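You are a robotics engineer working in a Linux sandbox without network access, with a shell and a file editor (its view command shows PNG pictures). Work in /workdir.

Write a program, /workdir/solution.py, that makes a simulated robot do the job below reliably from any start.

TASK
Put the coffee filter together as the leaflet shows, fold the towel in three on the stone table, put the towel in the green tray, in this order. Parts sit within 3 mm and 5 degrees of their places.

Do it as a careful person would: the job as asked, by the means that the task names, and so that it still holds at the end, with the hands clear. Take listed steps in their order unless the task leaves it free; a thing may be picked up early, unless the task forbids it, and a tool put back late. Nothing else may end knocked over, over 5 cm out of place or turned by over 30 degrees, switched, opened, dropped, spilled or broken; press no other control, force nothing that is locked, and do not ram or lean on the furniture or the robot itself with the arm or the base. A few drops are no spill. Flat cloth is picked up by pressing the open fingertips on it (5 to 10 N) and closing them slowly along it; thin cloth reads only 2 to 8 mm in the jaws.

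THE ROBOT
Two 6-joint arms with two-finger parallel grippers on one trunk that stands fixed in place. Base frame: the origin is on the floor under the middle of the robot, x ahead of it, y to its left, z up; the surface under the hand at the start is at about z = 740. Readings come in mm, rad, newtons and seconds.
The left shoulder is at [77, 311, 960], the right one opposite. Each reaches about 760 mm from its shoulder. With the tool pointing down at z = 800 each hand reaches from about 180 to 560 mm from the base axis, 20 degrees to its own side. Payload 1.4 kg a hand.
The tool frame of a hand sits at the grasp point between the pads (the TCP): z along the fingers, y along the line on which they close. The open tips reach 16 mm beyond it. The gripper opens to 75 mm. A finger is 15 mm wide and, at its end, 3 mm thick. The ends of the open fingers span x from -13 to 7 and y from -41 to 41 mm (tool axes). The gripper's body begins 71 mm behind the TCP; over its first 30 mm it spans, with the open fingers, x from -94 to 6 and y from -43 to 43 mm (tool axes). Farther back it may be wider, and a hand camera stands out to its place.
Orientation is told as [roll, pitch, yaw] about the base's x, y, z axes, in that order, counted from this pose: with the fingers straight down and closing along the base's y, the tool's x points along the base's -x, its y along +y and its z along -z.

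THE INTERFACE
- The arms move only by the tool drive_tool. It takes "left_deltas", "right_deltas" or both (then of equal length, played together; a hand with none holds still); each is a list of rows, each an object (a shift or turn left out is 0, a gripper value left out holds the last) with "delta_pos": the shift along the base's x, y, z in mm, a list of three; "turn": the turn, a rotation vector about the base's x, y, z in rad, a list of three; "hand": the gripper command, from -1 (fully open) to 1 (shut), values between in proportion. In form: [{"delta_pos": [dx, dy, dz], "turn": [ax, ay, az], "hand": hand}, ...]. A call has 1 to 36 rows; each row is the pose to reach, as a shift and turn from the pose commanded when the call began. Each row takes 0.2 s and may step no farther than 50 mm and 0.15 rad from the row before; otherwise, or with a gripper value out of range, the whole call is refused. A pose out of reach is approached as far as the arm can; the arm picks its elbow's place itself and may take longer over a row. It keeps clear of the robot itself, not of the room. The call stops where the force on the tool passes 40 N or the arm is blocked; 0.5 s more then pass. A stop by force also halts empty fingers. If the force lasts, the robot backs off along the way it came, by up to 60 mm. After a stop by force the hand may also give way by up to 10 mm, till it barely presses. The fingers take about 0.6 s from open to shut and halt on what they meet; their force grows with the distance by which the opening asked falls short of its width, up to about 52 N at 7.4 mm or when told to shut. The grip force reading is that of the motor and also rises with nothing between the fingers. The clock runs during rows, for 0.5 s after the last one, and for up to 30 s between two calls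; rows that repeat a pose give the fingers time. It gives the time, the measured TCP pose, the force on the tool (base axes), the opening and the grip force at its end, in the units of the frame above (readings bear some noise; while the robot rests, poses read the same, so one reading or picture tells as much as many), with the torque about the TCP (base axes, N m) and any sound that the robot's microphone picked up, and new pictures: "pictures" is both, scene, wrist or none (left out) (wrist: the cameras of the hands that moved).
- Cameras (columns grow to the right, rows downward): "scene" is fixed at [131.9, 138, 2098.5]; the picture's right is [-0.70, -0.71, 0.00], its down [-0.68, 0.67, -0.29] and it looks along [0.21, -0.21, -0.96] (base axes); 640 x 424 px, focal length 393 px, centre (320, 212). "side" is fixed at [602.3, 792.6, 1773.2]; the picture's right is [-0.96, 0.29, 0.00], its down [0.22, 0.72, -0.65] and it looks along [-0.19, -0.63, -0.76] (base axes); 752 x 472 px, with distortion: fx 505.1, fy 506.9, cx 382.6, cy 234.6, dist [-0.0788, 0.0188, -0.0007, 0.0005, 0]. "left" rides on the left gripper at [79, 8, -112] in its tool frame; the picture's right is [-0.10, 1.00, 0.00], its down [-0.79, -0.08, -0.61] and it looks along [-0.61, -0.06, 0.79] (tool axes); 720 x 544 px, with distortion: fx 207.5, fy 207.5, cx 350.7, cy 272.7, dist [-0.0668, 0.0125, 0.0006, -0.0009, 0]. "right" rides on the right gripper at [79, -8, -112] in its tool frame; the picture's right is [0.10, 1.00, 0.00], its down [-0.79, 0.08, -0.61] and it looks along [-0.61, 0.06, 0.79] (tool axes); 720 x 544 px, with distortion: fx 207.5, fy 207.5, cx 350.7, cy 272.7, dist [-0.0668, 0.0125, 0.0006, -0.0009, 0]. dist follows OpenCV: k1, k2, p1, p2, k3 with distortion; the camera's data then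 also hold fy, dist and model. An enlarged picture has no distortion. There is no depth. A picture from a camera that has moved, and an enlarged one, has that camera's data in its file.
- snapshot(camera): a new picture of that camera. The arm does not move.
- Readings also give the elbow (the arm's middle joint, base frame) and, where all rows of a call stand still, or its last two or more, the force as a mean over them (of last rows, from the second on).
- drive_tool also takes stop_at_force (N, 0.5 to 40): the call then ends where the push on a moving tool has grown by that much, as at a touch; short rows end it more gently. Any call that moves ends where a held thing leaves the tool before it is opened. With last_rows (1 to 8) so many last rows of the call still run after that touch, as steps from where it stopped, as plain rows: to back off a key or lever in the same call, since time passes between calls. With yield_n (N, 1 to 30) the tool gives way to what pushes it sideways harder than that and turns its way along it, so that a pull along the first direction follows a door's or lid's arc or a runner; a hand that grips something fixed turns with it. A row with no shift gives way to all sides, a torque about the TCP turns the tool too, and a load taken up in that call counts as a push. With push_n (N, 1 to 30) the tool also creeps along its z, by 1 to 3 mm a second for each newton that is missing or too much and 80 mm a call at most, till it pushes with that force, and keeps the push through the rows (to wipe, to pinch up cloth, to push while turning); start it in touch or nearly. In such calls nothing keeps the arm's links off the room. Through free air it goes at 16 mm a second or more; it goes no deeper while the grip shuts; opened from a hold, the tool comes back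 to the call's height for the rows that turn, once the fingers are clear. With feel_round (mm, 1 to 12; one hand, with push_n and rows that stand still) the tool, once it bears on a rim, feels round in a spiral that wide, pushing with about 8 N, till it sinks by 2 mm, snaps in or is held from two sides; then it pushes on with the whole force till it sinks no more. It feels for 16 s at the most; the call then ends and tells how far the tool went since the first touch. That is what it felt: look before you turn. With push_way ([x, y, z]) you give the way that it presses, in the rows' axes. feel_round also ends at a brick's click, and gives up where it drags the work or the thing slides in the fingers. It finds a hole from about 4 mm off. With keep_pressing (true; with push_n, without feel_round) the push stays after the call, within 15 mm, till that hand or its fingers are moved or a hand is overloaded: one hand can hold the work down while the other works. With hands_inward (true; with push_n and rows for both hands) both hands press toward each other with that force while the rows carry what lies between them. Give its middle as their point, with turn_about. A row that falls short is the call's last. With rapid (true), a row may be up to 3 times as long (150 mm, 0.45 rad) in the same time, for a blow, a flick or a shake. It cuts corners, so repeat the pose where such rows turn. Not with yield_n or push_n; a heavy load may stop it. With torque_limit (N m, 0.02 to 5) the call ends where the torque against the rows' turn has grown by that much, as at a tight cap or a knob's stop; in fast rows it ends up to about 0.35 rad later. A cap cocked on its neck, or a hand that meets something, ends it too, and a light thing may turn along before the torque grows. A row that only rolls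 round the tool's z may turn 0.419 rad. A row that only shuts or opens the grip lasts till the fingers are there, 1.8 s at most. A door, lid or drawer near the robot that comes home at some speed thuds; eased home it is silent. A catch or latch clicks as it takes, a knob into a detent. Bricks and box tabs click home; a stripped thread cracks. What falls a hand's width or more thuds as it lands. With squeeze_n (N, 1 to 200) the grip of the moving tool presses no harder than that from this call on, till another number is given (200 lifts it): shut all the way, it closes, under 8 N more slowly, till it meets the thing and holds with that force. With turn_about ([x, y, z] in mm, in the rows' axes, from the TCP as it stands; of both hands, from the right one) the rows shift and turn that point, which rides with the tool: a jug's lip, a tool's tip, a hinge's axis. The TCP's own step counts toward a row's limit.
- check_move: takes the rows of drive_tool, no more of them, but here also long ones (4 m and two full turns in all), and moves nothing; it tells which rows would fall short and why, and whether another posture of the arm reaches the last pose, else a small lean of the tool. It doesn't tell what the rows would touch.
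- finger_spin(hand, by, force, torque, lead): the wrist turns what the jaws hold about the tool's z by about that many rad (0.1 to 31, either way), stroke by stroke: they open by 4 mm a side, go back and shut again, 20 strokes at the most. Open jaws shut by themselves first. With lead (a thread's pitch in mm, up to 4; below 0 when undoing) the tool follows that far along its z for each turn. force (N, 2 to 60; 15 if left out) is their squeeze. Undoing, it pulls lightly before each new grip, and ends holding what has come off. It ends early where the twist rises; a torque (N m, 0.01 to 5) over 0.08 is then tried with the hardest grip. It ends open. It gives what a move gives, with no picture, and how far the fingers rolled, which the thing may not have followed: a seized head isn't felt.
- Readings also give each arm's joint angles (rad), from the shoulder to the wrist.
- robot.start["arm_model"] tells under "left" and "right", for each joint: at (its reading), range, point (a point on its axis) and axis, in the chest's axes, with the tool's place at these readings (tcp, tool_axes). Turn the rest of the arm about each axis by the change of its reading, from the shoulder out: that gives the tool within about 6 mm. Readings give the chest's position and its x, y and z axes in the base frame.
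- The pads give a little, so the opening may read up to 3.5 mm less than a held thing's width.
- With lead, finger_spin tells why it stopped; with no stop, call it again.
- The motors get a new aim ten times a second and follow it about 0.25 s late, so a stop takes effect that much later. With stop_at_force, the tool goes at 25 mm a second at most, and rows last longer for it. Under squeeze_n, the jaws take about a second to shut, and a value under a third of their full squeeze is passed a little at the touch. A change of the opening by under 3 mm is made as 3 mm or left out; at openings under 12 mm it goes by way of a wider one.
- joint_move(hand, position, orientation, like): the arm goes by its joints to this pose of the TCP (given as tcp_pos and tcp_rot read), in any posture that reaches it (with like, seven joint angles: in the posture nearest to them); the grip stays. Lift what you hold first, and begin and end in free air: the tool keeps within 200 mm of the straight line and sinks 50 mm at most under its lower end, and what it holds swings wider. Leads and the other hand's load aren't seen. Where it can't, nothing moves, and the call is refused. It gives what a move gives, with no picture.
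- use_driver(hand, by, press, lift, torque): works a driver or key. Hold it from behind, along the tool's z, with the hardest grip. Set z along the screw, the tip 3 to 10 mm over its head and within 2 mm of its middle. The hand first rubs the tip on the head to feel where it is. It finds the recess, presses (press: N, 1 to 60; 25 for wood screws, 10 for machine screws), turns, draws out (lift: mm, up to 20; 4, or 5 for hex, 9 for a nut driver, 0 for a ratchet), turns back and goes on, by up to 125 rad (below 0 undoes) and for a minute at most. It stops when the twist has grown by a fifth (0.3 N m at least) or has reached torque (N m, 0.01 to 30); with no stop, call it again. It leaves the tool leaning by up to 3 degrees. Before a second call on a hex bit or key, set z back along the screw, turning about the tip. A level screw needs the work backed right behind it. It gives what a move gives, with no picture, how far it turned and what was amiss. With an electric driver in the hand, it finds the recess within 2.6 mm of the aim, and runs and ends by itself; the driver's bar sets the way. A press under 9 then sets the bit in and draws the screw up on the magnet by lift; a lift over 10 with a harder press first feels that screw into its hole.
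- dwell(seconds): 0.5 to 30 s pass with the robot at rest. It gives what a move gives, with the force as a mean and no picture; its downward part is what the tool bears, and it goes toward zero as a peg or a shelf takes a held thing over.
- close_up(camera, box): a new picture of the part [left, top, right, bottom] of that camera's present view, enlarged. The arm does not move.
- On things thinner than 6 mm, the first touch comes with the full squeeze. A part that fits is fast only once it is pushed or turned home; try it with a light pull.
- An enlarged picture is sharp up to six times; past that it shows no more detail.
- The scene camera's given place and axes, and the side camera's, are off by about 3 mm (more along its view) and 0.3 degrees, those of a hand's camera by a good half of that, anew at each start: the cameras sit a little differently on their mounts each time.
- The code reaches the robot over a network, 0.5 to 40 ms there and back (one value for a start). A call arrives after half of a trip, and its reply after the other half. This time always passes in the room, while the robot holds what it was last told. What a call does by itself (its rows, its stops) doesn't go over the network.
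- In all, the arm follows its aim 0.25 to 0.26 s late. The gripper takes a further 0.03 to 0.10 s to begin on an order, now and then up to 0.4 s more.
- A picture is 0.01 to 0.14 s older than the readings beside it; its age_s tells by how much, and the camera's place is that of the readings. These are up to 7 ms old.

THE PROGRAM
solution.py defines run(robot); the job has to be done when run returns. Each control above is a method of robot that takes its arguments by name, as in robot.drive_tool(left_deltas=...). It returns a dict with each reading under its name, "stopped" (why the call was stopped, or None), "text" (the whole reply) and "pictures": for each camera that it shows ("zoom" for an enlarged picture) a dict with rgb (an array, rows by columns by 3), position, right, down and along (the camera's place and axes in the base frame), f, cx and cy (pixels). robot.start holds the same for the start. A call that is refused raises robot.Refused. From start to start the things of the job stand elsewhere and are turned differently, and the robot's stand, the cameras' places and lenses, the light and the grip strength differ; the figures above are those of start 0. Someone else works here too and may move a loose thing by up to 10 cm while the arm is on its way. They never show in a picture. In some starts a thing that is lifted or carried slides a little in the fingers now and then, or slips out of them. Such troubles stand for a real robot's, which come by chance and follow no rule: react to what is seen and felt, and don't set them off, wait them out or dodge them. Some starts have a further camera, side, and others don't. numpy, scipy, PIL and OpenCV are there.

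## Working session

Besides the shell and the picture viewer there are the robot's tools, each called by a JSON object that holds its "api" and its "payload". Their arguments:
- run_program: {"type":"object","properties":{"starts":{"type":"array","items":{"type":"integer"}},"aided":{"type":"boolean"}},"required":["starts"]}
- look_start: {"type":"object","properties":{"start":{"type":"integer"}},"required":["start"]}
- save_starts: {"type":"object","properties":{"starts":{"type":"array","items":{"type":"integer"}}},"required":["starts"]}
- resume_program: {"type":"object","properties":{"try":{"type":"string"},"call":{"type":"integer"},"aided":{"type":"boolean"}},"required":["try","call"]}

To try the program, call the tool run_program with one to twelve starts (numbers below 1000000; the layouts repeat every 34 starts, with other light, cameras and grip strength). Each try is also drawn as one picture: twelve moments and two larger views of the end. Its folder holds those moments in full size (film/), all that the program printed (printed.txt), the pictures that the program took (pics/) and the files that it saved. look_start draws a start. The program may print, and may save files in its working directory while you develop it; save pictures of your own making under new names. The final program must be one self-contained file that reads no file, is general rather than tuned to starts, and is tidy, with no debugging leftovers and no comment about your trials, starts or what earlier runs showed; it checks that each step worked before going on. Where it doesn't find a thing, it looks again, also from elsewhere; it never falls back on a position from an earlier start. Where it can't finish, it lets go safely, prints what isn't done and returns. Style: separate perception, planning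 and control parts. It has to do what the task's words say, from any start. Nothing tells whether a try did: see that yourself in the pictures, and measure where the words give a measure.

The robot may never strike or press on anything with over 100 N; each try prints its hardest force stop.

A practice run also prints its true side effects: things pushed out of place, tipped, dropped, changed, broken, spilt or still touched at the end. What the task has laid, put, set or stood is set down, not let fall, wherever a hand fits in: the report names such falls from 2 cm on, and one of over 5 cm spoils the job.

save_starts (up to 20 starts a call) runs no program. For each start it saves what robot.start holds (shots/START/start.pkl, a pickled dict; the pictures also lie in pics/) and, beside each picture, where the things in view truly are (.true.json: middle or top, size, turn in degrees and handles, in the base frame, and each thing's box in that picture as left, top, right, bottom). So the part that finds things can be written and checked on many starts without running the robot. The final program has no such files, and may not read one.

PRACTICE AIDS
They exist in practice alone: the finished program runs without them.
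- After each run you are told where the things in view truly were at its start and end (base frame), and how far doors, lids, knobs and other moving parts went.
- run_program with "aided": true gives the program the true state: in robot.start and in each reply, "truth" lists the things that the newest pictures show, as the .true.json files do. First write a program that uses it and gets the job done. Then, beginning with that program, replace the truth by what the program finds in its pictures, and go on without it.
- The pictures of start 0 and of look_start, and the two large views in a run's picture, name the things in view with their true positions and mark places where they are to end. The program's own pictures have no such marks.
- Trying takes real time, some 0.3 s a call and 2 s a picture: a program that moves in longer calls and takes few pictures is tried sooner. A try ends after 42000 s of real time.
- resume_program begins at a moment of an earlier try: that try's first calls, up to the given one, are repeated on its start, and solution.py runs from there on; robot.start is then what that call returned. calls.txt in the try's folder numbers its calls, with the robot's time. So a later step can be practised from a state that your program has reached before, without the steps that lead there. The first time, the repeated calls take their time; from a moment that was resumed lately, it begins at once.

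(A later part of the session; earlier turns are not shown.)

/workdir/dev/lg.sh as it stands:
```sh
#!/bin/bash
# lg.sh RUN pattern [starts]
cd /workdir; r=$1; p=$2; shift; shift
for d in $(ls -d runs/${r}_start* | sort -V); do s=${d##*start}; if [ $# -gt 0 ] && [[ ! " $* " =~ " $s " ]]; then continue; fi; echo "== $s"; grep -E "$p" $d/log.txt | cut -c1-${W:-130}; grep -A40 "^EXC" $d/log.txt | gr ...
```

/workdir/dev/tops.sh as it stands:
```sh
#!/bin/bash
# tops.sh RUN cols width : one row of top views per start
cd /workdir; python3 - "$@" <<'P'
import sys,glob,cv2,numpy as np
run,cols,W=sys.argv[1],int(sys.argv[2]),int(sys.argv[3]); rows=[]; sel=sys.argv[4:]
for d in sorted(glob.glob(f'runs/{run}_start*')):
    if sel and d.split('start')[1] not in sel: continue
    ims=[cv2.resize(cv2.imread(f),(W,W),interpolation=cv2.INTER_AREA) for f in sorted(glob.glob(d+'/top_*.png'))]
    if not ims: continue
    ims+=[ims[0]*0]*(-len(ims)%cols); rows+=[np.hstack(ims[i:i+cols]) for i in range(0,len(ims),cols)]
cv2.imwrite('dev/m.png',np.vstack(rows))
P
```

{"api": "run_program", "payload": {"starts": [37,72,39,74,41,43,44,53,50,51,55,59], "aided": true}}

```text
start 37: the program ran to its end; ended at 1689 s after 1190 calls; force stops 1, the hardest at 52 N; side effects: checked towel is still touched; picture: runs/039_start37/film.png
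truly, at the start (base frame, mm): plain filter cup middle [529.0, 260.0, 777.0], turned 46.0 degrees; pierced filter chamber middle [270.0, 186.0, 778.0], turned 160.0 degrees; filter plunger middle [275.0, 320.0, 773.0], turned -148.0 degrees; filter lid middle [423.0, 205.0, 761.0], turned -79.0 degrees; towel middle [511.0, -58.0, 766.0], its own corners [[550.0, -69.0, 741.0], [499.0, -154.0, 741.0], [540.0, -127.0, 770.0], [462.0, 35.0, 741.0]], 17% lying open; stone table top [595.0, -50.0, 740.0], turned -90.0 degrees; towel tray top [417.0, -341.0, 744.0], turned -88.0 degrees; coffee filter board middle [402.0, 267.0, 744.0], turned -93.0 degrees; green tray middle [417.0, -341.0, 751.0], turned -88.0 degrees
truly, at the end (base frame, mm): plain filter cup middle [461.0, 264.0, 777.0], turned 57.0 degrees; pierced filter chamber middle [514.0, 134.0, 768.0], turned -88.0 degrees; filter plunger middle [275.0, 320.0, 773.0], turned -148.0 degrees; filter lid middle [447.0, 209.0, 761.0], turned -65.0 degrees; towel middle [338.0, -120.0, 761.0], its own corners [[338.0, 97.0, 749.0], [387.0, -50.0, 741.0], [349.0, -286.0, 822.0], [420.0, -144.0, 741.0]], 31% lying open; stone table top [595.0, -50.0, 740.0], turned -90.0 degrees; towel tray top [417.0, -341.0, 744.0], turned -88.0 degrees; green tray middle [417.0, -341.0, 751.0], turned -88.0 degrees; coffee filter board middle [402.0, 267.0, 744.0], turned -93.0 degrees

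start 72: the program ran to its end; ended at 1304 s after 896 calls; force stops 0; side effects: none; picture: runs/039_start72/film.png
truly, at the start (base frame, mm): plain filter cup middle [577.0, 277.0, 777.0], turned -28.0 degrees; pierced filter chamber middle [318.0, 240.0, 782.0], turned -114.0 degrees; filter plunger middle [294.0, 323.0, 773.0], turned -167.0 degrees; filter lid middle [466.0, 301.0, 761.0], turned 93.0 degrees; towel middle [499.0, -58.0, 761.0], its own corners [[565.0, -69.0, 741.0], [538.0, -157.0, 741.0], [508.0, -146.0, 765.0], [416.0, 2.0, 741.0]], 23% lying open; stone table top [595.0, -50.0, 740.0], turned -90.0 degrees; towel tray top [393.0, -372.0, 744.0], turned -97.0 degrees; coffee filter board middle [431.0, 299.0, 744.0], turned -87.0 degrees; green tray middle [393.0, -372.0, 751.0], turned -97.0 degrees
truly, at the end (base frame, mm): plain filter cup middle [391.0, 300.0, 777.0], turned -25.0 degrees; pierced filter chamber middle [391.0, 300.0, 833.0], turned -101.0 degrees; filter plunger middle [392.0, 299.0, 831.0], turned -179.0 degrees; filter lid middle [390.0, 300.0, 873.0], turned 127.0 degrees; towel middle [401.0, -351.0, 755.0], its own corners [[489.0, -311.0, 745.0], [265.0, -350.0, 745.0], [273.0, -408.0, 754.0], [500.0, -395.0, 754.0]], 31% lying open; stone table top [595.0, -50.0, 740.0], turned -90.0 degrees; towel tray top [393.0, -372.0, 744.0], turned -97.0 degrees; green tray middle [393.0, -372.0, 751.0], turned -97.0 degrees; coffee filter board middle [431.0, 299.0, 744.0], turned -87.0 degrees

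start 39: the program ran to its end; ended at 1327 s after 867 calls; force stops 0; side effects: checked towel is still touched; picture: runs/039_start39/film.png
truly, at the start (base frame, mm): plain filter cup middle [520.0, 223.0, 777.0], turned -105.0 degrees; pierced filter chamber middle [410.0, 92.0, 779.0], turned 19.0 degrees; filter plunger middle [330.0, 228.0, 773.0], turned -115.0 degrees; filter lid middle [554.0, 114.0, 758.0], turned -5.0 degrees; towel middle [460.0, -211.0, 760.0], its own corners [[526.0, -224.0, 741.0], [477.0, -284.0, 741.0], [451.0, -330.0, 753.0], [359.0, -89.0, 741.0]], 29% lying open; stone table top [595.0, -150.0, 740.0], turned -90.0 degrees; towel tray top [441.0, -485.0, 744.0], turned -75.0 degrees; coffee filter board middle [406.0, 174.0, 744.0], turned -84.0 degrees; green tray middle [441.0, -485.0, 751.0], turned -75.0 degrees
truly, at the end (base frame, mm): plain filter cup middle [454.0, 189.0, 777.0], turned -110.0 degrees; pierced filter chamber middle [454.0, 189.0, 833.0], turned 25.0 degrees; filter plunger middle [452.0, 188.0, 831.0], turned -123.0 degrees; filter lid middle [454.0, 188.0, 873.0], turned -32.0 degrees; towel middle [317.0, -153.0, 749.0], its own corners [[344.0, -384.0, 745.0], [386.0, -212.0, 741.0], [303.0, 75.0, 793.0], [434.0, -94.0, 751.0]], 39% lying open; stone table top [595.0, -150.0, 740.0], turned -90.0 degrees; towel tray top [441.0, -485.0, 744.0], turned -75.0 degrees; coffee filter board middle [405.0, 201.0, 744.0], turned -91.0 degrees; green tray middle [441.0, -485.0, 751.0], turned -75.0 degrees

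start 74: the program ran to its end; ended at 1345 s after 881 calls; force stops 2, the hardest at 50 N; side effects: checked towel is still touched; picture: runs/039_start74/film.png
truly, at the start (base frame, mm): plain filter cup middle [526.0, 247.0, 777.0], turned 80.0 degrees; pierced filter chamber middle [490.0, 342.0, 782.0], turned -136.0 degrees; filter plunger middle [354.0, 367.0, 771.0], turned -172.0 degrees; filter lid middle [339.0, 243.0, 761.0], turned 72.0 degrees; towel middle [379.0, 31.0, 763.0], its own corners [[433.0, 37.0, 741.0], [444.0, -80.0, 741.0], [394.0, -72.0, 754.0], [272.0, 73.0, 741.0]], 25% lying open; stone table top [595.0, 0.0, 740.0], turned -90.0 degrees; towel tray top [435.0, -289.0, 744.0], turned -85.0 degrees; coffee filter board middle [453.0, 300.0, 744.0], turned -86.0 degrees; green tray middle [435.0, -289.0, 751.0], turned -85.0 degrees
truly, at the end (base frame, mm): plain filter cup middle [476.0, 301.0, 777.0], turned 87.0 degrees; pierced filter chamber middle [475.0, 301.0, 833.0], turned -150.0 degrees; filter plunger middle [475.0, 300.0, 831.0], turned 165.0 degrees; filter lid middle [475.0, 302.0, 873.0], turned 67.0 degrees; towel middle [382.0, 7.0, 747.0], its own corners [[402.0, 231.0, 767.0], [366.0, 104.0, 761.0], [314.0, -174.0, 783.0], [534.0, -103.0, 741.0]], 61% lying open; stone table top [595.0, 0.0, 740.0], turned -90.0 degrees; towel tray top [444.0, -297.0, 744.0], turned -85.0 degrees; green tray middle [444.0, -297.0, 751.0], turned -85.0 degrees; coffee filter board middle [498.0, 298.0, 744.0], turned -84.0 degrees; coffee filter leaflet middle [839.0, 189.0, 873.0], turned -92.0 degrees; kulfi mould board middle [635.0, 255.0, 515.0], turned -90.0 degrees

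start 41: the program ran to its end; ended at 1465 s after 1007 calls; force stops 0; side effects: checked towel is still touched; picture: runs/039_start41/film.png
truly, at the start (base frame, mm): plain filter cup middle [532.0, 343.0, 777.0], turned 176.0 degrees; pierced filter chamber middle [377.0, 298.0, 779.0], turned 85.0 degrees; filter plunger middle [290.0, 422.0, 773.0], turned -11.0 degrees; filter lid middle [479.0, 430.0, 761.0], turned 159.0 degrees; towel middle [408.0, 105.0, 769.0], its own corners [[452.0, 114.0, 741.0], [429.0, 12.0, 741.0], [441.0, 10.0, 760.0], [335.0, 156.0, 749.0]], 16% lying open; stone table top [595.0, 50.0, 740.0], turned -90.0 degrees; towel tray top [413.0, -200.0, 744.0], turned -87.0 degrees; coffee filter board middle [406.0, 384.0, 744.0], turned -83.0 degrees; green tray middle [413.0, -200.0, 751.0], turned -87.0 degrees
truly, at the end (base frame, mm): plain filter cup middle [420.0, 383.0, 777.0], turned -177.0 degrees; pierced filter chamber middle [420.0, 383.0, 833.0], turned 43.0 degrees; filter plunger middle [420.0, 383.0, 831.0], turned -49.0 degrees; filter lid middle [420.0, 384.0, 873.0], turned 178.0 degrees; towel middle [316.0, 142.0, 755.0], its own corners [[461.0, 60.0, 747.0], [279.0, -57.0, 741.0], [368.0, 232.0, 742.0], [288.0, 316.0, 771.0]], 40% lying open; stone table top [595.0, 50.0, 740.0], turned -90.0 degrees; towel tray top [414.0, -199.0, 744.0], turned -87.0 degrees; coffee filter board middle [406.0, 384.0, 744.0], turned -83.0 degrees; green tray middle [414.0, -199.0, 751.0], turned -87.0 degrees

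start 43: the program ran to its end; ended at 1283 s after 912 calls; force stops 0; side effects: none; picture: runs/039_start43/film.png
truly, at the start (base frame, mm): plain filter cup middle [554.0, 298.0, 777.0], turned -171.0 degrees; pierced filter chamber middle [398.0, 247.0, 782.0], turned 94.0 degrees; filter plunger middle [271.0, 202.0, 770.0], turned 70.0 degrees; filter lid middle [291.0, 314.0, 759.0], turned -177.0 degrees; towel middle [346.0, -33.0, 758.0], its own corners [[423.0, -16.0, 741.0], [453.0, -107.0, 741.0], [405.0, -119.0, 772.0], [238.0, -23.0, 750.0]], 25% lying open; stone table top [595.0, -50.0, 740.0], turned -90.0 degrees; towel tray top [453.0, -388.0, 744.0], turned -81.0 degrees; coffee filter board middle [433.0, 249.0, 744.0], turned -86.0 degrees; green tray middle [453.0, -388.0, 751.0], turned -81.0 degrees
truly, at the end (base frame, mm): plain filter cup middle [478.0, 275.0, 777.0], turned -172.0 degrees; pierced filter chamber middle [477.0, 275.0, 833.0], turned 97.0 degrees; filter plunger middle [476.0, 274.0, 831.0], turned 134.0 degrees; filter lid middle [478.0, 274.0, 873.0], turned 120.0 degrees; towel middle [433.0, -24.0, 743.0], its own corners [[438.0, 116.0, 748.0], [449.0, -148.0, 742.0], [588.0, -163.0, 743.0], [576.0, 107.0, 751.0]], 67% lying open; stone table top [595.0, -50.0, 740.0], turned -90.0 degrees; towel tray top [453.0, -388.0, 744.0], turned -81.0 degrees; coffee filter board middle [433.0, 249.0, 744.0], turned -86.0 degrees; green tray middle [453.0, -388.0, 751.0], turned -81.0 degrees

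start 44: the program ran to its end; ended at 1360 s after 906 calls; force stops 0; side effects: none; picture: runs/039_start44/film.png
truly, at the start (base frame, mm): plain filter cup middle [511.0, 220.0, 777.0], turned -24.0 degrees; pierced filter chamber middle [294.0, 216.0, 782.0], turned -155.0 degrees; filter plunger middle [509.0, 129.0, 771.0], turned 77.0 degrees; filter lid middle [414.0, 207.0, 761.0], turned 88.0 degrees; towel middle [448.0, -122.0, 766.0], its own corners [[490.0, -137.0, 741.0], [479.0, -233.0, 741.0], [466.0, -190.0, 757.0], [443.0, 1.0, 741.0]], 18% lying open; stone table top [545.0, -100.0, 740.0], turned -90.0 degrees; towel tray top [386.0, -439.0, 744.0], turned -104.0 degrees; coffee filter board middle [379.0, 208.0, 744.0], turned -92.0 degrees; green tray middle [386.0, -439.0, 751.0], turned -104.0 degrees
truly, at the end (base frame, mm): plain filter cup middle [482.0, 236.0, 777.0], turned -24.0 degrees; pierced filter chamber middle [481.0, 236.0, 833.0], turned -155.0 degrees; filter plunger middle [479.0, 235.0, 831.0], turned 87.0 degrees; filter lid middle [480.0, 235.0, 873.0], turned 58.0 degrees; towel middle [389.0, -41.0, 744.0], its own corners [[520.0, 124.0, 750.0], [542.0, -146.0, 753.0], [390.0, -197.0, 744.0], [374.0, 71.0, 742.0]], 65% lying open; stone table top [545.0, -100.0, 740.0], turned -90.0 degrees; towel tray top [387.0, -439.0, 744.0], turned -103.0 degrees; coffee filter board middle [378.0, 212.0, 744.0], turned -93.0 degrees; green tray middle [387.0, -439.0, 751.0], turned -103.0 degrees

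start 53: the program ran to its end; ended at 1324 s after 908 calls; force stops 0; side effects: checked towel is still touched; picture: runs/039_start53/film.png
truly, at the start (base frame, mm): plain filter cup middle [247.0, 187.0, 774.0], turned -2.0 degrees; pierced filter chamber middle [344.0, 297.0, 782.0], turned 2.0 degrees; filter plunger middle [257.0, 329.0, 773.0], turned 26.0 degrees; filter lid middle [422.0, 345.0, 758.0], turned 4.0 degrees; towel middle [381.0, -62.0, 764.0], its own corners [[422.0, -56.0, 741.0], [394.0, -155.0, 741.0], [406.0, -154.0, 761.0], [314.0, -8.0, 773.0]], 18% lying open; stone table top [545.0, -50.0, 740.0], turned -90.0 degrees; towel tray top [380.0, -394.0, 744.0], turned -85.0 degrees; coffee filter board middle [349.0, 267.0, 744.0], turned -90.0 degrees; green tray middle [380.0, -394.0, 751.0], turned -85.0 degrees
truly, at the end (base frame, mm): plain filter cup middle [420.0, 286.0, 777.0], turned 3.0 degrees; pierced filter chamber middle [420.0, 286.0, 833.0], turned -12.0 degrees; filter plunger middle [420.0, 287.0, 831.0], turned -64.0 degrees; filter lid middle [421.0, 286.0, 873.0], turned -13.0 degrees; towel middle [323.0, -27.0, 754.0], its own corners [[453.0, -147.0, 744.0], [465.0, 109.0, 745.0], [294.0, 77.0, 746.0], [245.0, -144.0, 861.0]], 67% lying open; stone table top [545.0, -50.0, 740.0], turned -90.0 degrees; towel tray top [380.0, -394.0, 744.0], turned -85.0 degrees; coffee filter board middle [359.0, 295.0, 744.0], turned -96.0 degrees; green tray middle [380.0, -394.0, 751.0], turned -85.0 degrees; coffee filter leaflet middle [836.0, 160.0, 873.0], turned -93.0 degrees; mint chutney pot middle [465.0, 435.0, 523.0], turned -90.0 degrees; tomato chutney pot middle [540.0, 435.0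, 523.0], turned -90.0 degrees; snack board middle [580.0, 435.0, 504.0], turned -90.0 degrees; soya carton middle [618.0, 435.0, 524.0], turned -90.0 degrees

start 50: the program ran to its end; ended at 1303 s after 894 calls; force stops 0; side effects: none; picture: runs/039_start50/film.png
truly, at the start (base frame, mm): plain filter cup middle [589.0, 187.0, 776.0], turned 110.0 degrees; pierced filter chamber middle [586.0, 276.0, 780.0], turned -50.0 degrees; filter plunger middle [294.0, 280.0, 770.0], turned -36.0 degrees; filter lid middle [326.0, 134.0, 760.0], turned 92.0 degrees; towel middle [423.0, -103.0, 759.0], its own corners [[476.0, -99.0, 741.0], [448.0, -193.0, 741.0], [430.0, -208.0, 749.0], [319.0, -25.0, 741.0]], 24% lying open; stone table top [595.0, -100.0, 740.0], turned -90.0 degrees; towel tray top [406.0, -389.0, 744.0], turned -98.0 degrees; coffee filter board middle [428.0, 210.0, 744.0], turned -87.0 degrees; green tray middle [406.0, -389.0, 751.0], turned -98.0 degrees
truly, at the end (base frame, mm): plain filter cup middle [473.0, 230.0, 777.0], turned 90.0 degrees; pierced filter chamber middle [474.0, 230.0, 833.0], turned -56.0 degrees; filter plunger middle [474.0, 229.0, 831.0], turned 5.0 degrees; filter lid middle [475.0, 230.0, 873.0], turned 115.0 degrees; towel middle [411.0, -75.0, 743.0], its own corners [[558.0, -213.0, 748.0], [516.0, 40.0, 741.0], [440.0, 55.0, 755.0], [417.0, -211.0, 743.0]], 64% lying open; stone table top [595.0, -100.0, 740.0], turned -90.0 degrees; towel tray top [406.0, -391.0, 744.0], turned -97.0 degrees; green tray middle [406.0, -391.0, 751.0], turned -97.0 degrees; coffee filter board middle [428.0, 211.0, 744.0], turned -87.0 degrees

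start 51: the program ran to its end; ended at 1427 s after 1032 calls; force stops 0; side effects: checked towel is still touched; picture: runs/039_start51/film.png
truly, at the start (base frame, mm): plain filter cup middle [533.0, 164.0, 776.0], turned -52.0 degrees; pierced filter chamber middle [339.0, 163.0, 782.0], turned 92.0 degrees; filter plunger middle [216.0, 98.0, 771.0], turned 155.0 degrees; filter lid middle [409.0, 165.0, 761.0], turned 92.0 degrees; towel middle [385.0, -124.0, 770.0], its own corners [[435.0, -132.0, 741.0], [400.0, -218.0, 741.0], [434.0, -193.0, 776.0], [354.0, -11.0, 741.0]], 16% lying open; stone table top [545.0, -150.0, 740.0], turned -90.0 degrees; towel tray top [376.0, -465.0, 744.0], turned -90.0 degrees; green tray middle [376.0, -465.0, 751.0], turned -90.0 degrees; coffee filter board middle [374.0, 164.0, 744.0], turned -88.0 degrees
truly, at the end (base frame, mm): plain filter cup middle [462.0, 208.0, 777.0], turned -45.0 degrees; pierced filter chamber middle [459.0, 210.0, 836.0], turned -176.0 degrees; filter plunger middle [458.0, 210.0, 833.0], turned 167.0 degrees; filter lid middle [451.0, 219.0, 874.0], turned -3.0 degrees; towel middle [293.0, -165.0, 756.0], its own corners [[253.0, -323.0, 800.0], [310.0, -144.0, 746.0], [244.0, 63.0, 741.0], [302.0, -109.0, 741.0]], 27% lying open; stone table top [545.0, -150.0, 740.0], turned -90.0 degrees; towel tray top [376.0, -465.0, 744.0], turned -90.0 degrees; green tray middle [376.0, -465.0, 751.0], turned -90.0 degrees; coffee filter board middle [374.0, 164.0, 744.0], turned -88.0 degrees

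start 55: the program ran to its end; ended at 1296 s after 844 calls; force stops 0; side effects: checked towel is still touched; picture: runs/039_start55/film.png
truly, at the start (base frame, mm): plain filter cup middle [505.0, 349.0, 777.0], turned 122.0 degrees; pierced filter chamber middle [379.0, 295.0, 782.0], turned -157.0 degrees; filter plunger middle [305.0, 430.0, 771.0], turned 129.0 degrees; filter lid middle [268.0, 295.0, 758.0], turned -113.0 degrees; towel middle [484.0, 71.0, 764.0], its own corners [[532.0, 61.0, 741.0], [515.0, -48.0, 741.0], [507.0, -15.0, 758.0], [495.0, 210.0, 741.0]], 21% lying open; stone table top [595.0, 50.0, 740.0], turned -90.0 degrees; towel tray top [421.0, -183.0, 744.0], turned -88.0 degrees; green tray middle [421.0, -183.0, 751.0], turned -88.0 degrees; coffee filter board middle [432.0, 350.0, 744.0], turned -93.0 degrees
truly, at the end (base frame, mm): plain filter cup middle [478.0, 369.0, 777.0], turned 113.0 degrees; pierced filter chamber middle [478.0, 369.0, 833.0], turned -156.0 degrees; filter plunger middle [477.0, 369.0, 831.0], turned 99.0 degrees; filter lid middle [479.0, 368.0, 873.0], turned -34.0 degrees; towel middle [360.0, 133.0, 751.0], its own corners [[298.0, 268.0, 799.0], [448.0, 157.0, 741.0], [262.0, -15.0, 749.0], [434.0, 36.0, 741.0]], 36% lying open; stone table top [595.0, 50.0, 740.0], turned -90.0 degrees; towel tray top [421.0, -183.0, 744.0], turned -88.0 degrees; coffee filter board middle [441.0, 375.0, 744.0], turned -100.0 degrees; green tray middle [421.0, -183.0, 751.0], turned -88.0 degrees

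start 59: the program ran to its end; ended at 1316 s after 907 calls; force stops 0; side effects: none; picture: runs/039_start59/film.png
truly, at the start (base frame, mm): plain filter cup middle [517.0, 305.0, 777.0], turned -135.0 degrees; pierced filter chamber middle [271.0, 292.0, 779.0], turned 89.0 degrees; filter plunger middle [323.0, 214.0, 773.0], turned -86.0 degrees; filter lid middle [416.0, 193.0, 761.0], turned 110.0 degrees; towel middle [495.0, -51.0, 763.0], its own corners [[541.0, -52.0, 741.0], [520.0, -154.0, 741.0], [537.0, -134.0, 766.0], [507.0, 54.0, 741.0]], 22% lying open; stone table top [595.0, -50.0, 740.0], turned -90.0 degrees; towel tray top [403.0, -402.0, 744.0], turned -77.0 degrees; coffee filter board middle [397.0, 234.0, 744.0], turned -80.0 degrees; green tray middle [403.0, -402.0, 751.0], turned -77.0 degrees
truly, at the end (base frame, mm): plain filter cup middle [475.0, 270.0, 777.0], turned -137.0 degrees; pierced filter chamber middle [474.0, 270.0, 833.0], turned 47.0 degrees; filter plunger middle [474.0, 270.0, 831.0], turned -73.0 degrees; filter lid middle [474.0, 269.0, 873.0], turned 122.0 degrees; towel middle [385.0, -50.0, 743.0], its own corners [[395.0, -173.0, 755.0], [399.0, 68.0, 742.0], [534.0, 97.0, 742.0], [517.0, -173.0, 763.0]], 66% lying open; stone table top [595.0, -50.0, 740.0], turned -90.0 degrees; towel tray top [403.0, -402.0, 744.0], turned -77.0 degrees; green tray middle [403.0, -402.0, 751.0], turned -77.0 degrees; coffee filter board middle [397.0, 234.0, 744.0], turned -80.0 degrees
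```

```bash
cd /workdir; W=170 ./dev/lg.sh 039 '^CATCH|^LAID|^NOWAY' | grep -v '^$'
```

```text
== 37
== 39
== 41
== 43
== 44
CATCH #474 IN  b36 r0.22 p7 edges [-3 -8] op 3.2>2.9 z5 dist [38 52] z [63 76] moved 81 GOOD
LAID #474 IN  b36 r0.22 p7 f-145 w0 [[52, -69, 8], [139, 56, 10], [-66, 25, 5], [-127, 75, 10]] err [65 15 90 45] before [ 4 11 18  9]
CATCH #589 IN  b48 r0.20 p7 edges [-9 -6] op 8.0>3.2 z4 dist [61 46] z [60 86] moved 77 GOOD
LAID #589 IN  b48 r0.20 p7 f-195 w1 [[105, -66, 6], [112, 49, 20], [-109, -34, 11], [-163, 63, 24]] err [17 19 51 15] before [7 6 4 4]
== 50
CATCH #369 IN  b48 r0.20 p7 edges [ 1 -3] op 10.1>4.3 z1 dist [42 63] z [76 87] moved 110 GOOD
LAID #369 IN  b48 r0.20 p7 f-145 w1 [[12, -11, 6], [147, 55, 5], [-151, -1, 5], [-113, 27, 37]] err [105  27  34  83] before [ 1  4  6 10]
== 51
== 53
== 55
== 59
== 72
CATCH #382 IN  b48 r0.20 p13 edges [1 0] op 3.2>3.2 z4 dist [50 44] z [57 83] moved 81 GOOD
LAID #382 IN  b48 r0.20 p13 f-195 w0 [[-23, -36, 5], [125, 44, 12], [-164, 125, 1], [-128, 28, 8]] err [ 80  29  77 138] before [15 15  4  5]
CATCH #494 IN  b56 r0.32 p7 edges [-1 -5] op 2.8>2.8 z13 dist [60 43] z [20 82] moved 82 GOOD
LAID #494 IN  b56 r0.32 p7 f-195 w1 [[82, -8, 6], [113, 34, 23], [-167, -77, 19], [-158, 29, 29]] err [55 37  4 24] before [12 11 11 25]
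CATCH #864 IN  b36 r0.22 p7 edges [ -1 -10] op 5.0>3.2 z8 dist [45 59] z [70 64] moved 83 GOOD
LAID #864 IN  b36 r0.22 p7 f-145 w1 [[128, -6, 5], [113, 50, 14], [-89, -71, 5], [-110, 10, 14]] err [42 43 34 33] before [17 15  9 23]
== 74
CATCH #369 IN  b36 r0.22 p7 edges [ -5 -13] op 5.6>3.1 z7 dist [65 48] z [65 68] moved 82 GOOD
LAID #369 IN  b36 r0.22 p7 f-145 w1 [[125, -39, 5], [125, 44, 8], [-113, -57, 5], [-149, 75, 14]] err [20 27 29  9] before [ 5  8 13 11]
CATCH #405 OUT b48 r0.20 p7 edges [ 3 -4] op 4.9>4.5 z5 dist [32 42] z [90 68] moved 115 GOOD
LAID #405 OUT b48 r0.20 p7 f-150 w0 [[131, -39, 1], [141, 45, 1], [-82, -52, 1], [-140, 74, 1]] err [26 28 44 13] before [20 27 29  9]
CATCH #428 IN  b60 r0.16 p7 edges [-5  3] op 4.2>4.2 z1 dist [34 38] z [73 73] moved 111 GOOD
LAID #428 IN  b60 r0.16 p7 f-195 w0 [[112, -38, 8], [146, 38, 5], [-118, -68, 7], [-132, 87, 18]] err [37 23 27 13] before [26 28 44 13]
CATCH #451 OUT b48 r0.20 p13 edges [-18   6] op 55.6>56.0 z9 dist [ 98 134] z [5 5] moved 3 BAD
CATCH #467 OUT b56 r0.32 p7 edges [-28   4] op 0.0>0.0 z15 dist [103 144] z [5 5] moved 0 BAD
CATCH #482 OUT b36 r0.22 p7 edges [-24   5] op 2.8>2.1 z6 dist [78 64] z [ 5 56] moved 14 BAD
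CATCH #498 OUT b48 r0.20 p7 edges [-22   7] op 3.5>1.8 z11 dist [85 61] z [ 7 74] moved 15 BAD
CATCH #717 IN  b60 r0.16 p7 edges [-6 -8] op 3.8>3.5 z2 dist [55 38] z [64 70] moved 92 GOOD
LAID #717 IN  b60 r0.16 p7 f-195 w1 [[119, -76, 5], [160, 42, 5], [-109, 13, 6], [-97, 86, 17]] err [17  9 31 28] before [ 5 18 41 21]
NOWAY no way
```

```bash
cd /workdir; W=200 ./dev/lg.sh 039 'INHAND|FILTERFAIL|NOTE.*END|TROUBLE|EXC|passed 40|backed' | grep -v '^$'; grep -h "stopped in row" runs/039_start*/log.txt | grep -v "changed by as much" | cut -c1-260 | head -30
```

```text
== 37
FILTERFAIL a part of the filter is not to be found upright
TROUBLE #687 there is no clear way for the hands run>from_both_hands>turn_back>carry
TROUBLE #710 there is no clear way for the hands run>from_both_hands>turn_back>carry
TROUBLE #831 there is no clear way for the hands run>from_both_hands>turn_back>carry
TROUBLE #863 there is no clear way for the hands run>from_both_hands>turn_back>smooth_out>carry
== 39
NOTE #283 END 0 {'cha': ([0, -1, 56], 0), 'plu': ([-1, -1, 54], 0), 'lid': ([0, -1, 96], 0)} cup [456. 169. 777.] 0
== 41
INHAND #102 chamber [ 2.8 -1.7  8.9]
NOTE #367 END 0 {'cha': ([0, 0, 56], 0), 'plu': ([0, 0, 54], 0), 'lid': ([0, 1, 96], 0)} cup [420. 383. 777.] 0
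TROUBLE #580 there is no clear way for the hands run>from_both_hands>turn_back>smooth_out>carry
== 43
INHAND #177 plunger [ 1.1 -4.1 -1.6]
INHAND #240 lid [ 0.1 -2.6  3.4]
NOTE #271 END 0 {'cha': ([-1, 0, 56], 0), 'plu': ([-2, -1, 54], 0), 'lid': ([0, -1, 96], 0)} cup [478. 275. 777.] 0
== 44
INHAND #180 plunger [-1.5  1.1 -4.2]
NOTE #292 END 0 {'cha': ([-2, 0, 56], 0), 'plu': ([-3, -1, 54], 0), 'lid': ([-2, 0, 96], 0)} cup [482. 235. 777.] 0
== 50
INHAND #82 cup unseen
INHAND #85 cup unseen
INHAND #119 chamber unseen
NOTE #253 END 0 {'cha': ([1, 0, 56], 0), 'plu': ([1, -1, 54], 0), 'lid': ([2, 0, 96], 0)} cup [473. 230. 777.] 0
== 51
INHAND #165 plunger unseen
NOTE #348 END 0 {'cha': ([-3, 2, 59], 16), 'plu': ([-4, 2, 56], 16), 'lid': ([-11, 11, 97], 16)} cup [462. 208. 777.] 0
== 53
NOTE #261 END 0 {'cha': ([1, 0, 56], 0), 'plu': ([1, 1, 54], 0), 'lid': ([2, 0, 96], 0)} cup [411. 266. 777.] 0
== 55
NOTE #216 END 0 {'cha': ([-1, -1, 56], 0), 'plu': ([-2, 0, 54], 0), 'lid': ([0, -1, 96], 0)} cup [471. 349. 777.] 0
TROUBLE #291 the hands have no room to lay the towel run>from_both_hands>lift>go>first_fit
TROUBLE #344 the hands have no room to lay the towel run>from_both_hands>lift>go>first_fit
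== 59
NOTE #284 END 0 {'cha': ([-1, 0, 56], 0), 'plu': ([-1, 0, 54], 0), 'lid': ([-1, -1, 96], 0)} cup [475. 270. 777.] 0
== 72
NOTE #286 END 0 {'cha': ([0, 1, 56], 0), 'plu': ([1, 0, 54], 0), 'lid': ([-1, 1, 96], 0)} cup [391. 299. 777.] 0
TROUBLE #701 there is no clear way for the hands run>from_both_hands>turn_back>smooth_out>carry
== 74
NOTE #270 END 0 {'cha': ([0, 0, 56], 0), 'plu': ([0, 0, 54], 0), 'lid': ([1, 0, 96], 0)} cup [437. 297. 777.] 0
TROUBLE #579 there is no clear way for the hands run>from_both_hands>turn_back>smooth_out>carry
#113 t=118/168 l[12] [288.7, 195.0, 909.5] F[-2.5, 0.1, -0.7] op 20.1  stopped in row 5 (left hand): the held thing left the tool; the commanded pose is now the measured one
#689 t=900/1671 l[7] [308.9, 60.5, 805.0] F[0.6, 1.5, 6.6] op 2.6 r[7] [330.1, -177.3, 804.0] F[2.7, 1.1, -0.7] op 2.3  stops so far: 1, the hardest at 52 N stopped in row 7 (left hand): the force on the tool passed its limit at 52 N (the readings are from aft
#761 t=1039/1941 r[16] [559.4, -176.7, 758.1] F[-6.2, -1.8, 1.3] op 6.3 {'push_n': 7.0, 'push_way': [0, 0, -1], 'squeeze_n': 15.0} stops so far: 1, the hardest at 52 N stopped in row 15 (right hand): the held thing left the tool; the commanded pose is now the 
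#1154 t=1626/3715 l[1] [472.3, 96.9, 1150.2] F[0.4, -0.6, 1.2] op 0.0 r[1] [478.5, -202.0, 1159.6] F[0.0, 1.5, -1.8] op 2.3  stops so far: 1, the hardest at 52 N stopped in row 1 (left hand): the held thing left the tool; the commanded pose is now the measured
#172 t=164/194 l[9] [394.3, 190.4, 950.2] F[-3.5, 0.7, -1.6] op 0.0  heard: thud stopped in row 7 (left hand): the held thing left the tool; the commanded pose is now the measured one
#306 t=309/426 l[21] [356.1, 101.1, 983.8] F[-0.6, 0.5, 0.1] op 0.0 r[21] [399.4, -194.8, 976.9] F[-1.8, 0.4, 0.1] op 3.7  stopped in row 12 (left hand): the held thing left the tool; the commanded pose is now the measured one
#320 t=336/528 l[16] [330.6, -149.1, 766.0] F[-0.8, 2.9, 3.6] op 19.6 {'push_n': 7.0, 'push_way': [0, 0, -1], 'squeeze_n': 15.0} stopped in row 13 (left hand): the held thing left the tool; the commanded pose is now the measured one
#593 t=858/2125 r[16] [401.7, -119.6, 760.1] F[-0.4, 0.2, 5.0] op 12.8 {'push_n': 7.0, 'push_way': [0, 0, -1], 'squeeze_n': 15.0} stopped in row 14 (right hand): the held thing left the tool; the commanded pose is now the measured one
#602 t=784/1812 r[16] [369.7, -5.4, 757.4] F[1.8, -0.3, 3.7] op 19.5 {'push_n': 7.0, 'push_way': [0, 0, -1], 'squeeze_n': 15.0} stopped in row 13 (right hand): the held thing left the tool; the commanded pose is now the measured one
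#939 t=1357/3482 r[16] [348.3, 10.1, 757.9] F[-0.2, 0.0, 2.6] op 28.2 {'push_n': 7.0, 'push_way': [0, 0, -1], 'squeeze_n': 15.0} stopped in row 12 (right hand): the held thing left the tool; the commanded pose is now the measured one
#278 t=276/350 l[16] [434.2, -82.3, 761.5] F[-1.4, 0.1, 2.1] op 25.9 {'push_n': 7.0, 'push_way': [0, 0, -1], 'squeeze_n': 15.0} stopped in row 13 (left hand): the held thing left the tool; the commanded pose is now the measured one
#314 t=342/574 r[16] [397.8, -81.4, 762.0] F[-0.3, 0.0, 4.8] op 11.9 {'push_n': 7.0, 'push_way': [0, 0, -1], 'squeeze_n': 15.0} stopped in row 14 (right hand): the held thing left the tool; the commanded pose is now the measured one
#371 t=431/836 l[21] [303.4, 136.5, 866.4] F[0.5, -0.1, -0.6] op 2.1 r[21] [316.4, -175.5, 866.5] F[0.7, 0.8, -0.4] op 0.0  stopped in row 21 (right hand): the held thing left the tool; the commanded pose is now the measured one
#102 t=110/146 l[12] [303.3, 218.2, 911.8] F[1.2, -0.5, 0.3] op 7.4  stopped in row 4 (left hand): the held thing left the tool; the commanded pose is now the measured one
#802 t=1165/2813 l[16] [367.2, 13.1, 758.9] F[-0.3, 0.4, 1.5] op 43.5 {'push_n': 7.0, 'push_way': [0, 0, -1], 'squeeze_n': 15.0} stopped in row 11 (left hand): the held thing left the tool; the commanded pose is now the measured one
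#852 t=1263/3123 r[16] [420.0, -138.0, 757.3] F[-0.7, 1.0, 4.3] op 51.8 {'push_n': 7.0, 'push_way': [0, 0, -1], 'squeeze_n': 15.0} stopped in row 10 (right hand): the held thing left the tool; the commanded pose is now the measured one
#424 t=541/1141 l[16] [370.3, -85.9, 761.3] F[3.2, -4.0, 4.8] op 19.2 {'push_n': 7.0, 'push_way': [0, 0, -1], 'squeeze_n': 15.0} stopped in row 13 (left hand): the held thing left the tool; the commanded pose is now the measured one
#873 t=1275/3412 r[16] [455.0, 5.4, 761.9] F[-0.9, -1.4, 3.9] op 7.7 {'push_n': 7.0, 'push_way': [0, 0, -1], 'squeeze_n': 15.0} stopped in row 15 (right hand): the held thing left the tool; the commanded pose is now the measured one
#613 t=879/2190 l[16] [488.0, 20.8, 761.2] F[-3.6, 2.8, 2.1] op 6.3 {'push_n': 7.0, 'push_way': [0, 0, -1], 'squeeze_n': 15.0} stopped in row 15 (left hand): the held thing left the tool; the commanded pose is now the measured one
#544 t=779/2083 r[16] [459.2, 127.6, 765.7] F[-0.3, -0.2, 3.6] op 19.5 {'push_n': 7.0, 'push_way': [0, 0, -1], 'squeeze_n': 15.0} stopped in row 13 (right hand): the held thing left the tool; the commanded pose is now the measured one
#152 t=155/216 l[12] [350.7, 305.3, 944.9] F[-2.1, -0.6, -0.4] op 0.0  heard: thud stopped in row 9 (left hand): the held thing left the tool; the commanded pose is now the measured one
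#106 t=115/150 l[6] [445.6, 307.5, 911.6] F[-3.3, 0.6, -0.2] op 14.7  stopped in row 5 (left hand): the held thing left the tool; the commanded pose is now the measured one
#276 t=272/391 l[16] [308.5, -35.1, 761.5] F[0.4, -0.5, 2.4] op 13.6 {'push_n': 7.0, 'push_way': [0, 0, -1], 'squeeze_n': 15.0} stopped in row 14 (left hand): the held thing left the tool; the commanded pose is now the measured one
#454 t=581/1191 r[19] [324.2, -269.3, 764.6] F[-4.3, -3.3, 20.3] op 55.6 {'push_n': 13.0, 'push_way': [0, 0, -1], 'squeeze_n': 32.0} stops so far: 1, the hardest at 45 N stopped in row 7 (right hand): the force on the tool passed its limit at 45 N (the reading
#468 t=602/1234 r[22] [314.3, -272.8, 768.7] F[-1.1, -0.1, 5.8] op 64.0  stops so far: 2, the hardest at 50 N stopped in row 22 (right hand): the force on the tool passed its limit at 50 N (the readings are from after the stop); the commanded pose is now the m
#758 t=1121/2585 r[16] [545.4, -255.5, 763.0] F[0.4, 0.5, 4.3] op 7.0 {'push_n': 7.0, 'push_way': [0, 0, -1], 'squeeze_n': 15.0} stops so far: 2, the hardest at 50 N stopped in row 15 (right hand): the held thing left the tool; the commanded pose is now the me
#837 t=1277/3057 r[16] [470.4, -132.5, 757.8] F[-0.7, -0.7, 3.5] op 7.0 {'push_n': 7.0, 'push_way': [0, 0, -1], 'squeeze_n': 15.0} stops so far: 2, the hardest at 50 N stopped in row 15 (right hand): the held thing left the tool; the commanded pose is now the 
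```

```bash
cd /workdir; W=110 ./dev/lg.sh 039 '^PACKET|^WIPE' 39 43 53 59 55 41| grep -v '^$'; ./dev/tops.sh 039 9 210 43
```

```text
== 39
WIPE #484 turn_back [2.4, 2.2] span 258 hem before 254 after 273 z [11 12]
WIPE #657 turn_back [2.4, 2.6] span 406 hem before 195 after 222 z [1 1]
WIPE #691 turn_back [2.6, 2.0] span 224 hem before 221 after 244 z [2 2]
WIPE #721 fold [1.8, 2.2] span 218 hem before 210 after 240 z [16 18]
PACKET #726 t1080 flaw 65 true [ 8 30 20 27] hems 250 240 286 x 129 out 491 at [ 71 438] z 18
== 41
WIPE #676 turn_back [2.2, 2.2] span 271 hem before 270 after 274 z [4 1]
WIPE #822 turn_back [3.8, 2.6] span 209 hem before 223 after 248 z [8 2]
== 43
WIPE #470 turn_back [1.8, 2.4] span 255 hem before 253 after 265 z [10 10]
WIPE #496 turn_back [1.8, 1.8] span 217 hem before 225 after 237 z [3 2]
WIPE #522 turn_back [2.4, 2.1] span 222 hem before 222 after 275 z [4 3]
WIPE #548 turn_back [2.1, 1.8] span 220 hem before 211 after 248 z [5 1]
WIPE #574 turn_back [2.1, 2.1] span 215 hem before 218 after 270 z [2 1]
WIPE #599 turn_back [3.1, 1.8] span 194 hem before 199 after 198 z [12  5]
WIPE #625 turn_back [1.8, 2.1] span 223 hem before 223 after 270 z [8 2]
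WIPE #697 turn_back [2.8, 2.4] span 236 hem before 232 after 267 z [1 2]
WIPE #723 turn_back [2.4, 1.8] span 201 hem before 205 after 208 z [2 6]
WIPE #797 turn_back [2.8, 2.4] span 245 hem before 248 after 257 z [37  1]
WIPE #832 turn_back [2.8, 1.8] span 203 hem before 221 after 254 z [4 3]
WIPE #858 turn_back [1.8, 2.1] span 216 hem before 218 after 278 z [6 3]
WIPE #885 turn_back [2.1, 1.8] span 194 hem before 238 after 263 z [5 3]
WIPE #911 turn_back [1.8, 2.1] span 218 hem before 219 after 264 z [8 2]
== 53
WIPE #500 turn_back [2.1, 1.8] span 240 hem before 243 after 277 z [8 3]
WIPE #526 turn_back [2.7, 1.8] span 210 hem before 216 after 261 z [ 6 17]
WIPE #552 turn_back [2.1, 2.1] span 227 hem before 234 after 268 z [7 3]
WIPE #578 turn_back [2.4, 1.8] span 217 hem before 222 after 258 z [21 16]
WIPE #682 turn_back [2.4, 2.4] span 428 hem before 220 after 238 z [19 41]
WIPE #755 turn_back [2.1, 2.1] span 218 hem before 220 after 278 z [ 3 18]
WIPE #781 turn_back [2.1, 3.0] span 202 hem before 217 after 250 z [10  3]
WIPE #808 turn_back [2.1, 0.6] span 220 hem before 215 after 272 z [3 8]
WIPE #834 turn_back [2.4, 1.8] span 213 hem before 219 after 264 z [15 17]
== 55
WIPE #269 turn_back [2.8, 2.2] span 448 hem before 209 after 127 z [ 5 10]
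WIPE #752 turn_back [2.5, 3.0] span 232 hem before 227 after 257 z [3 3]
== 59
WIPE #539 turn_back [2.1, 1.8] span 264 hem before 257 after 277 z [14 16]
WIPE #565 turn_back [2.1, 2.3] span 220 hem before 220 after 271 z [6 1]
WIPE #591 turn_back [1.8, 1.8] span 225 hem before 223 after 259 z [14 12]
WIPE #615 turn_back [2.3, 2.1] span 192 hem before 206 after 216 z [ 5 11]
WIPE #651 turn_back [2.3, 2.1] span 207 hem before 208 after 277 z [ 3 20]
WIPE #675 turn_back [1.8, 2.9] span 179 hem before 202 after 243 z [11  5]
WIPE #749 turn_back [2.1, 1.8] span 263 hem before 257 after 272 z [10  2]
WIPE #775 turn_back [1.8, 2.1] span 221 hem before 219 after 280 z [ 7 16]
WIPE #801 turn_back [2.6, 2.3] span 219 hem before 225 after 247 z [14  2]
WIPE #827 turn_back [1.6, 1.8] span 230 hem before 237 after 273 z [ 2 16]
WIPE #853 turn_back [2.1, 1.8] span 225 hem before 224 after 268 z [7 3]
WIPE #880 turn_back [1.8, 1.8] span 226 hem before 226 after 274 z [ 2 19]
WIPE #906 turn_back [2.1, 0.8] span 222 hem before 207 after 241 z [15  2]
```

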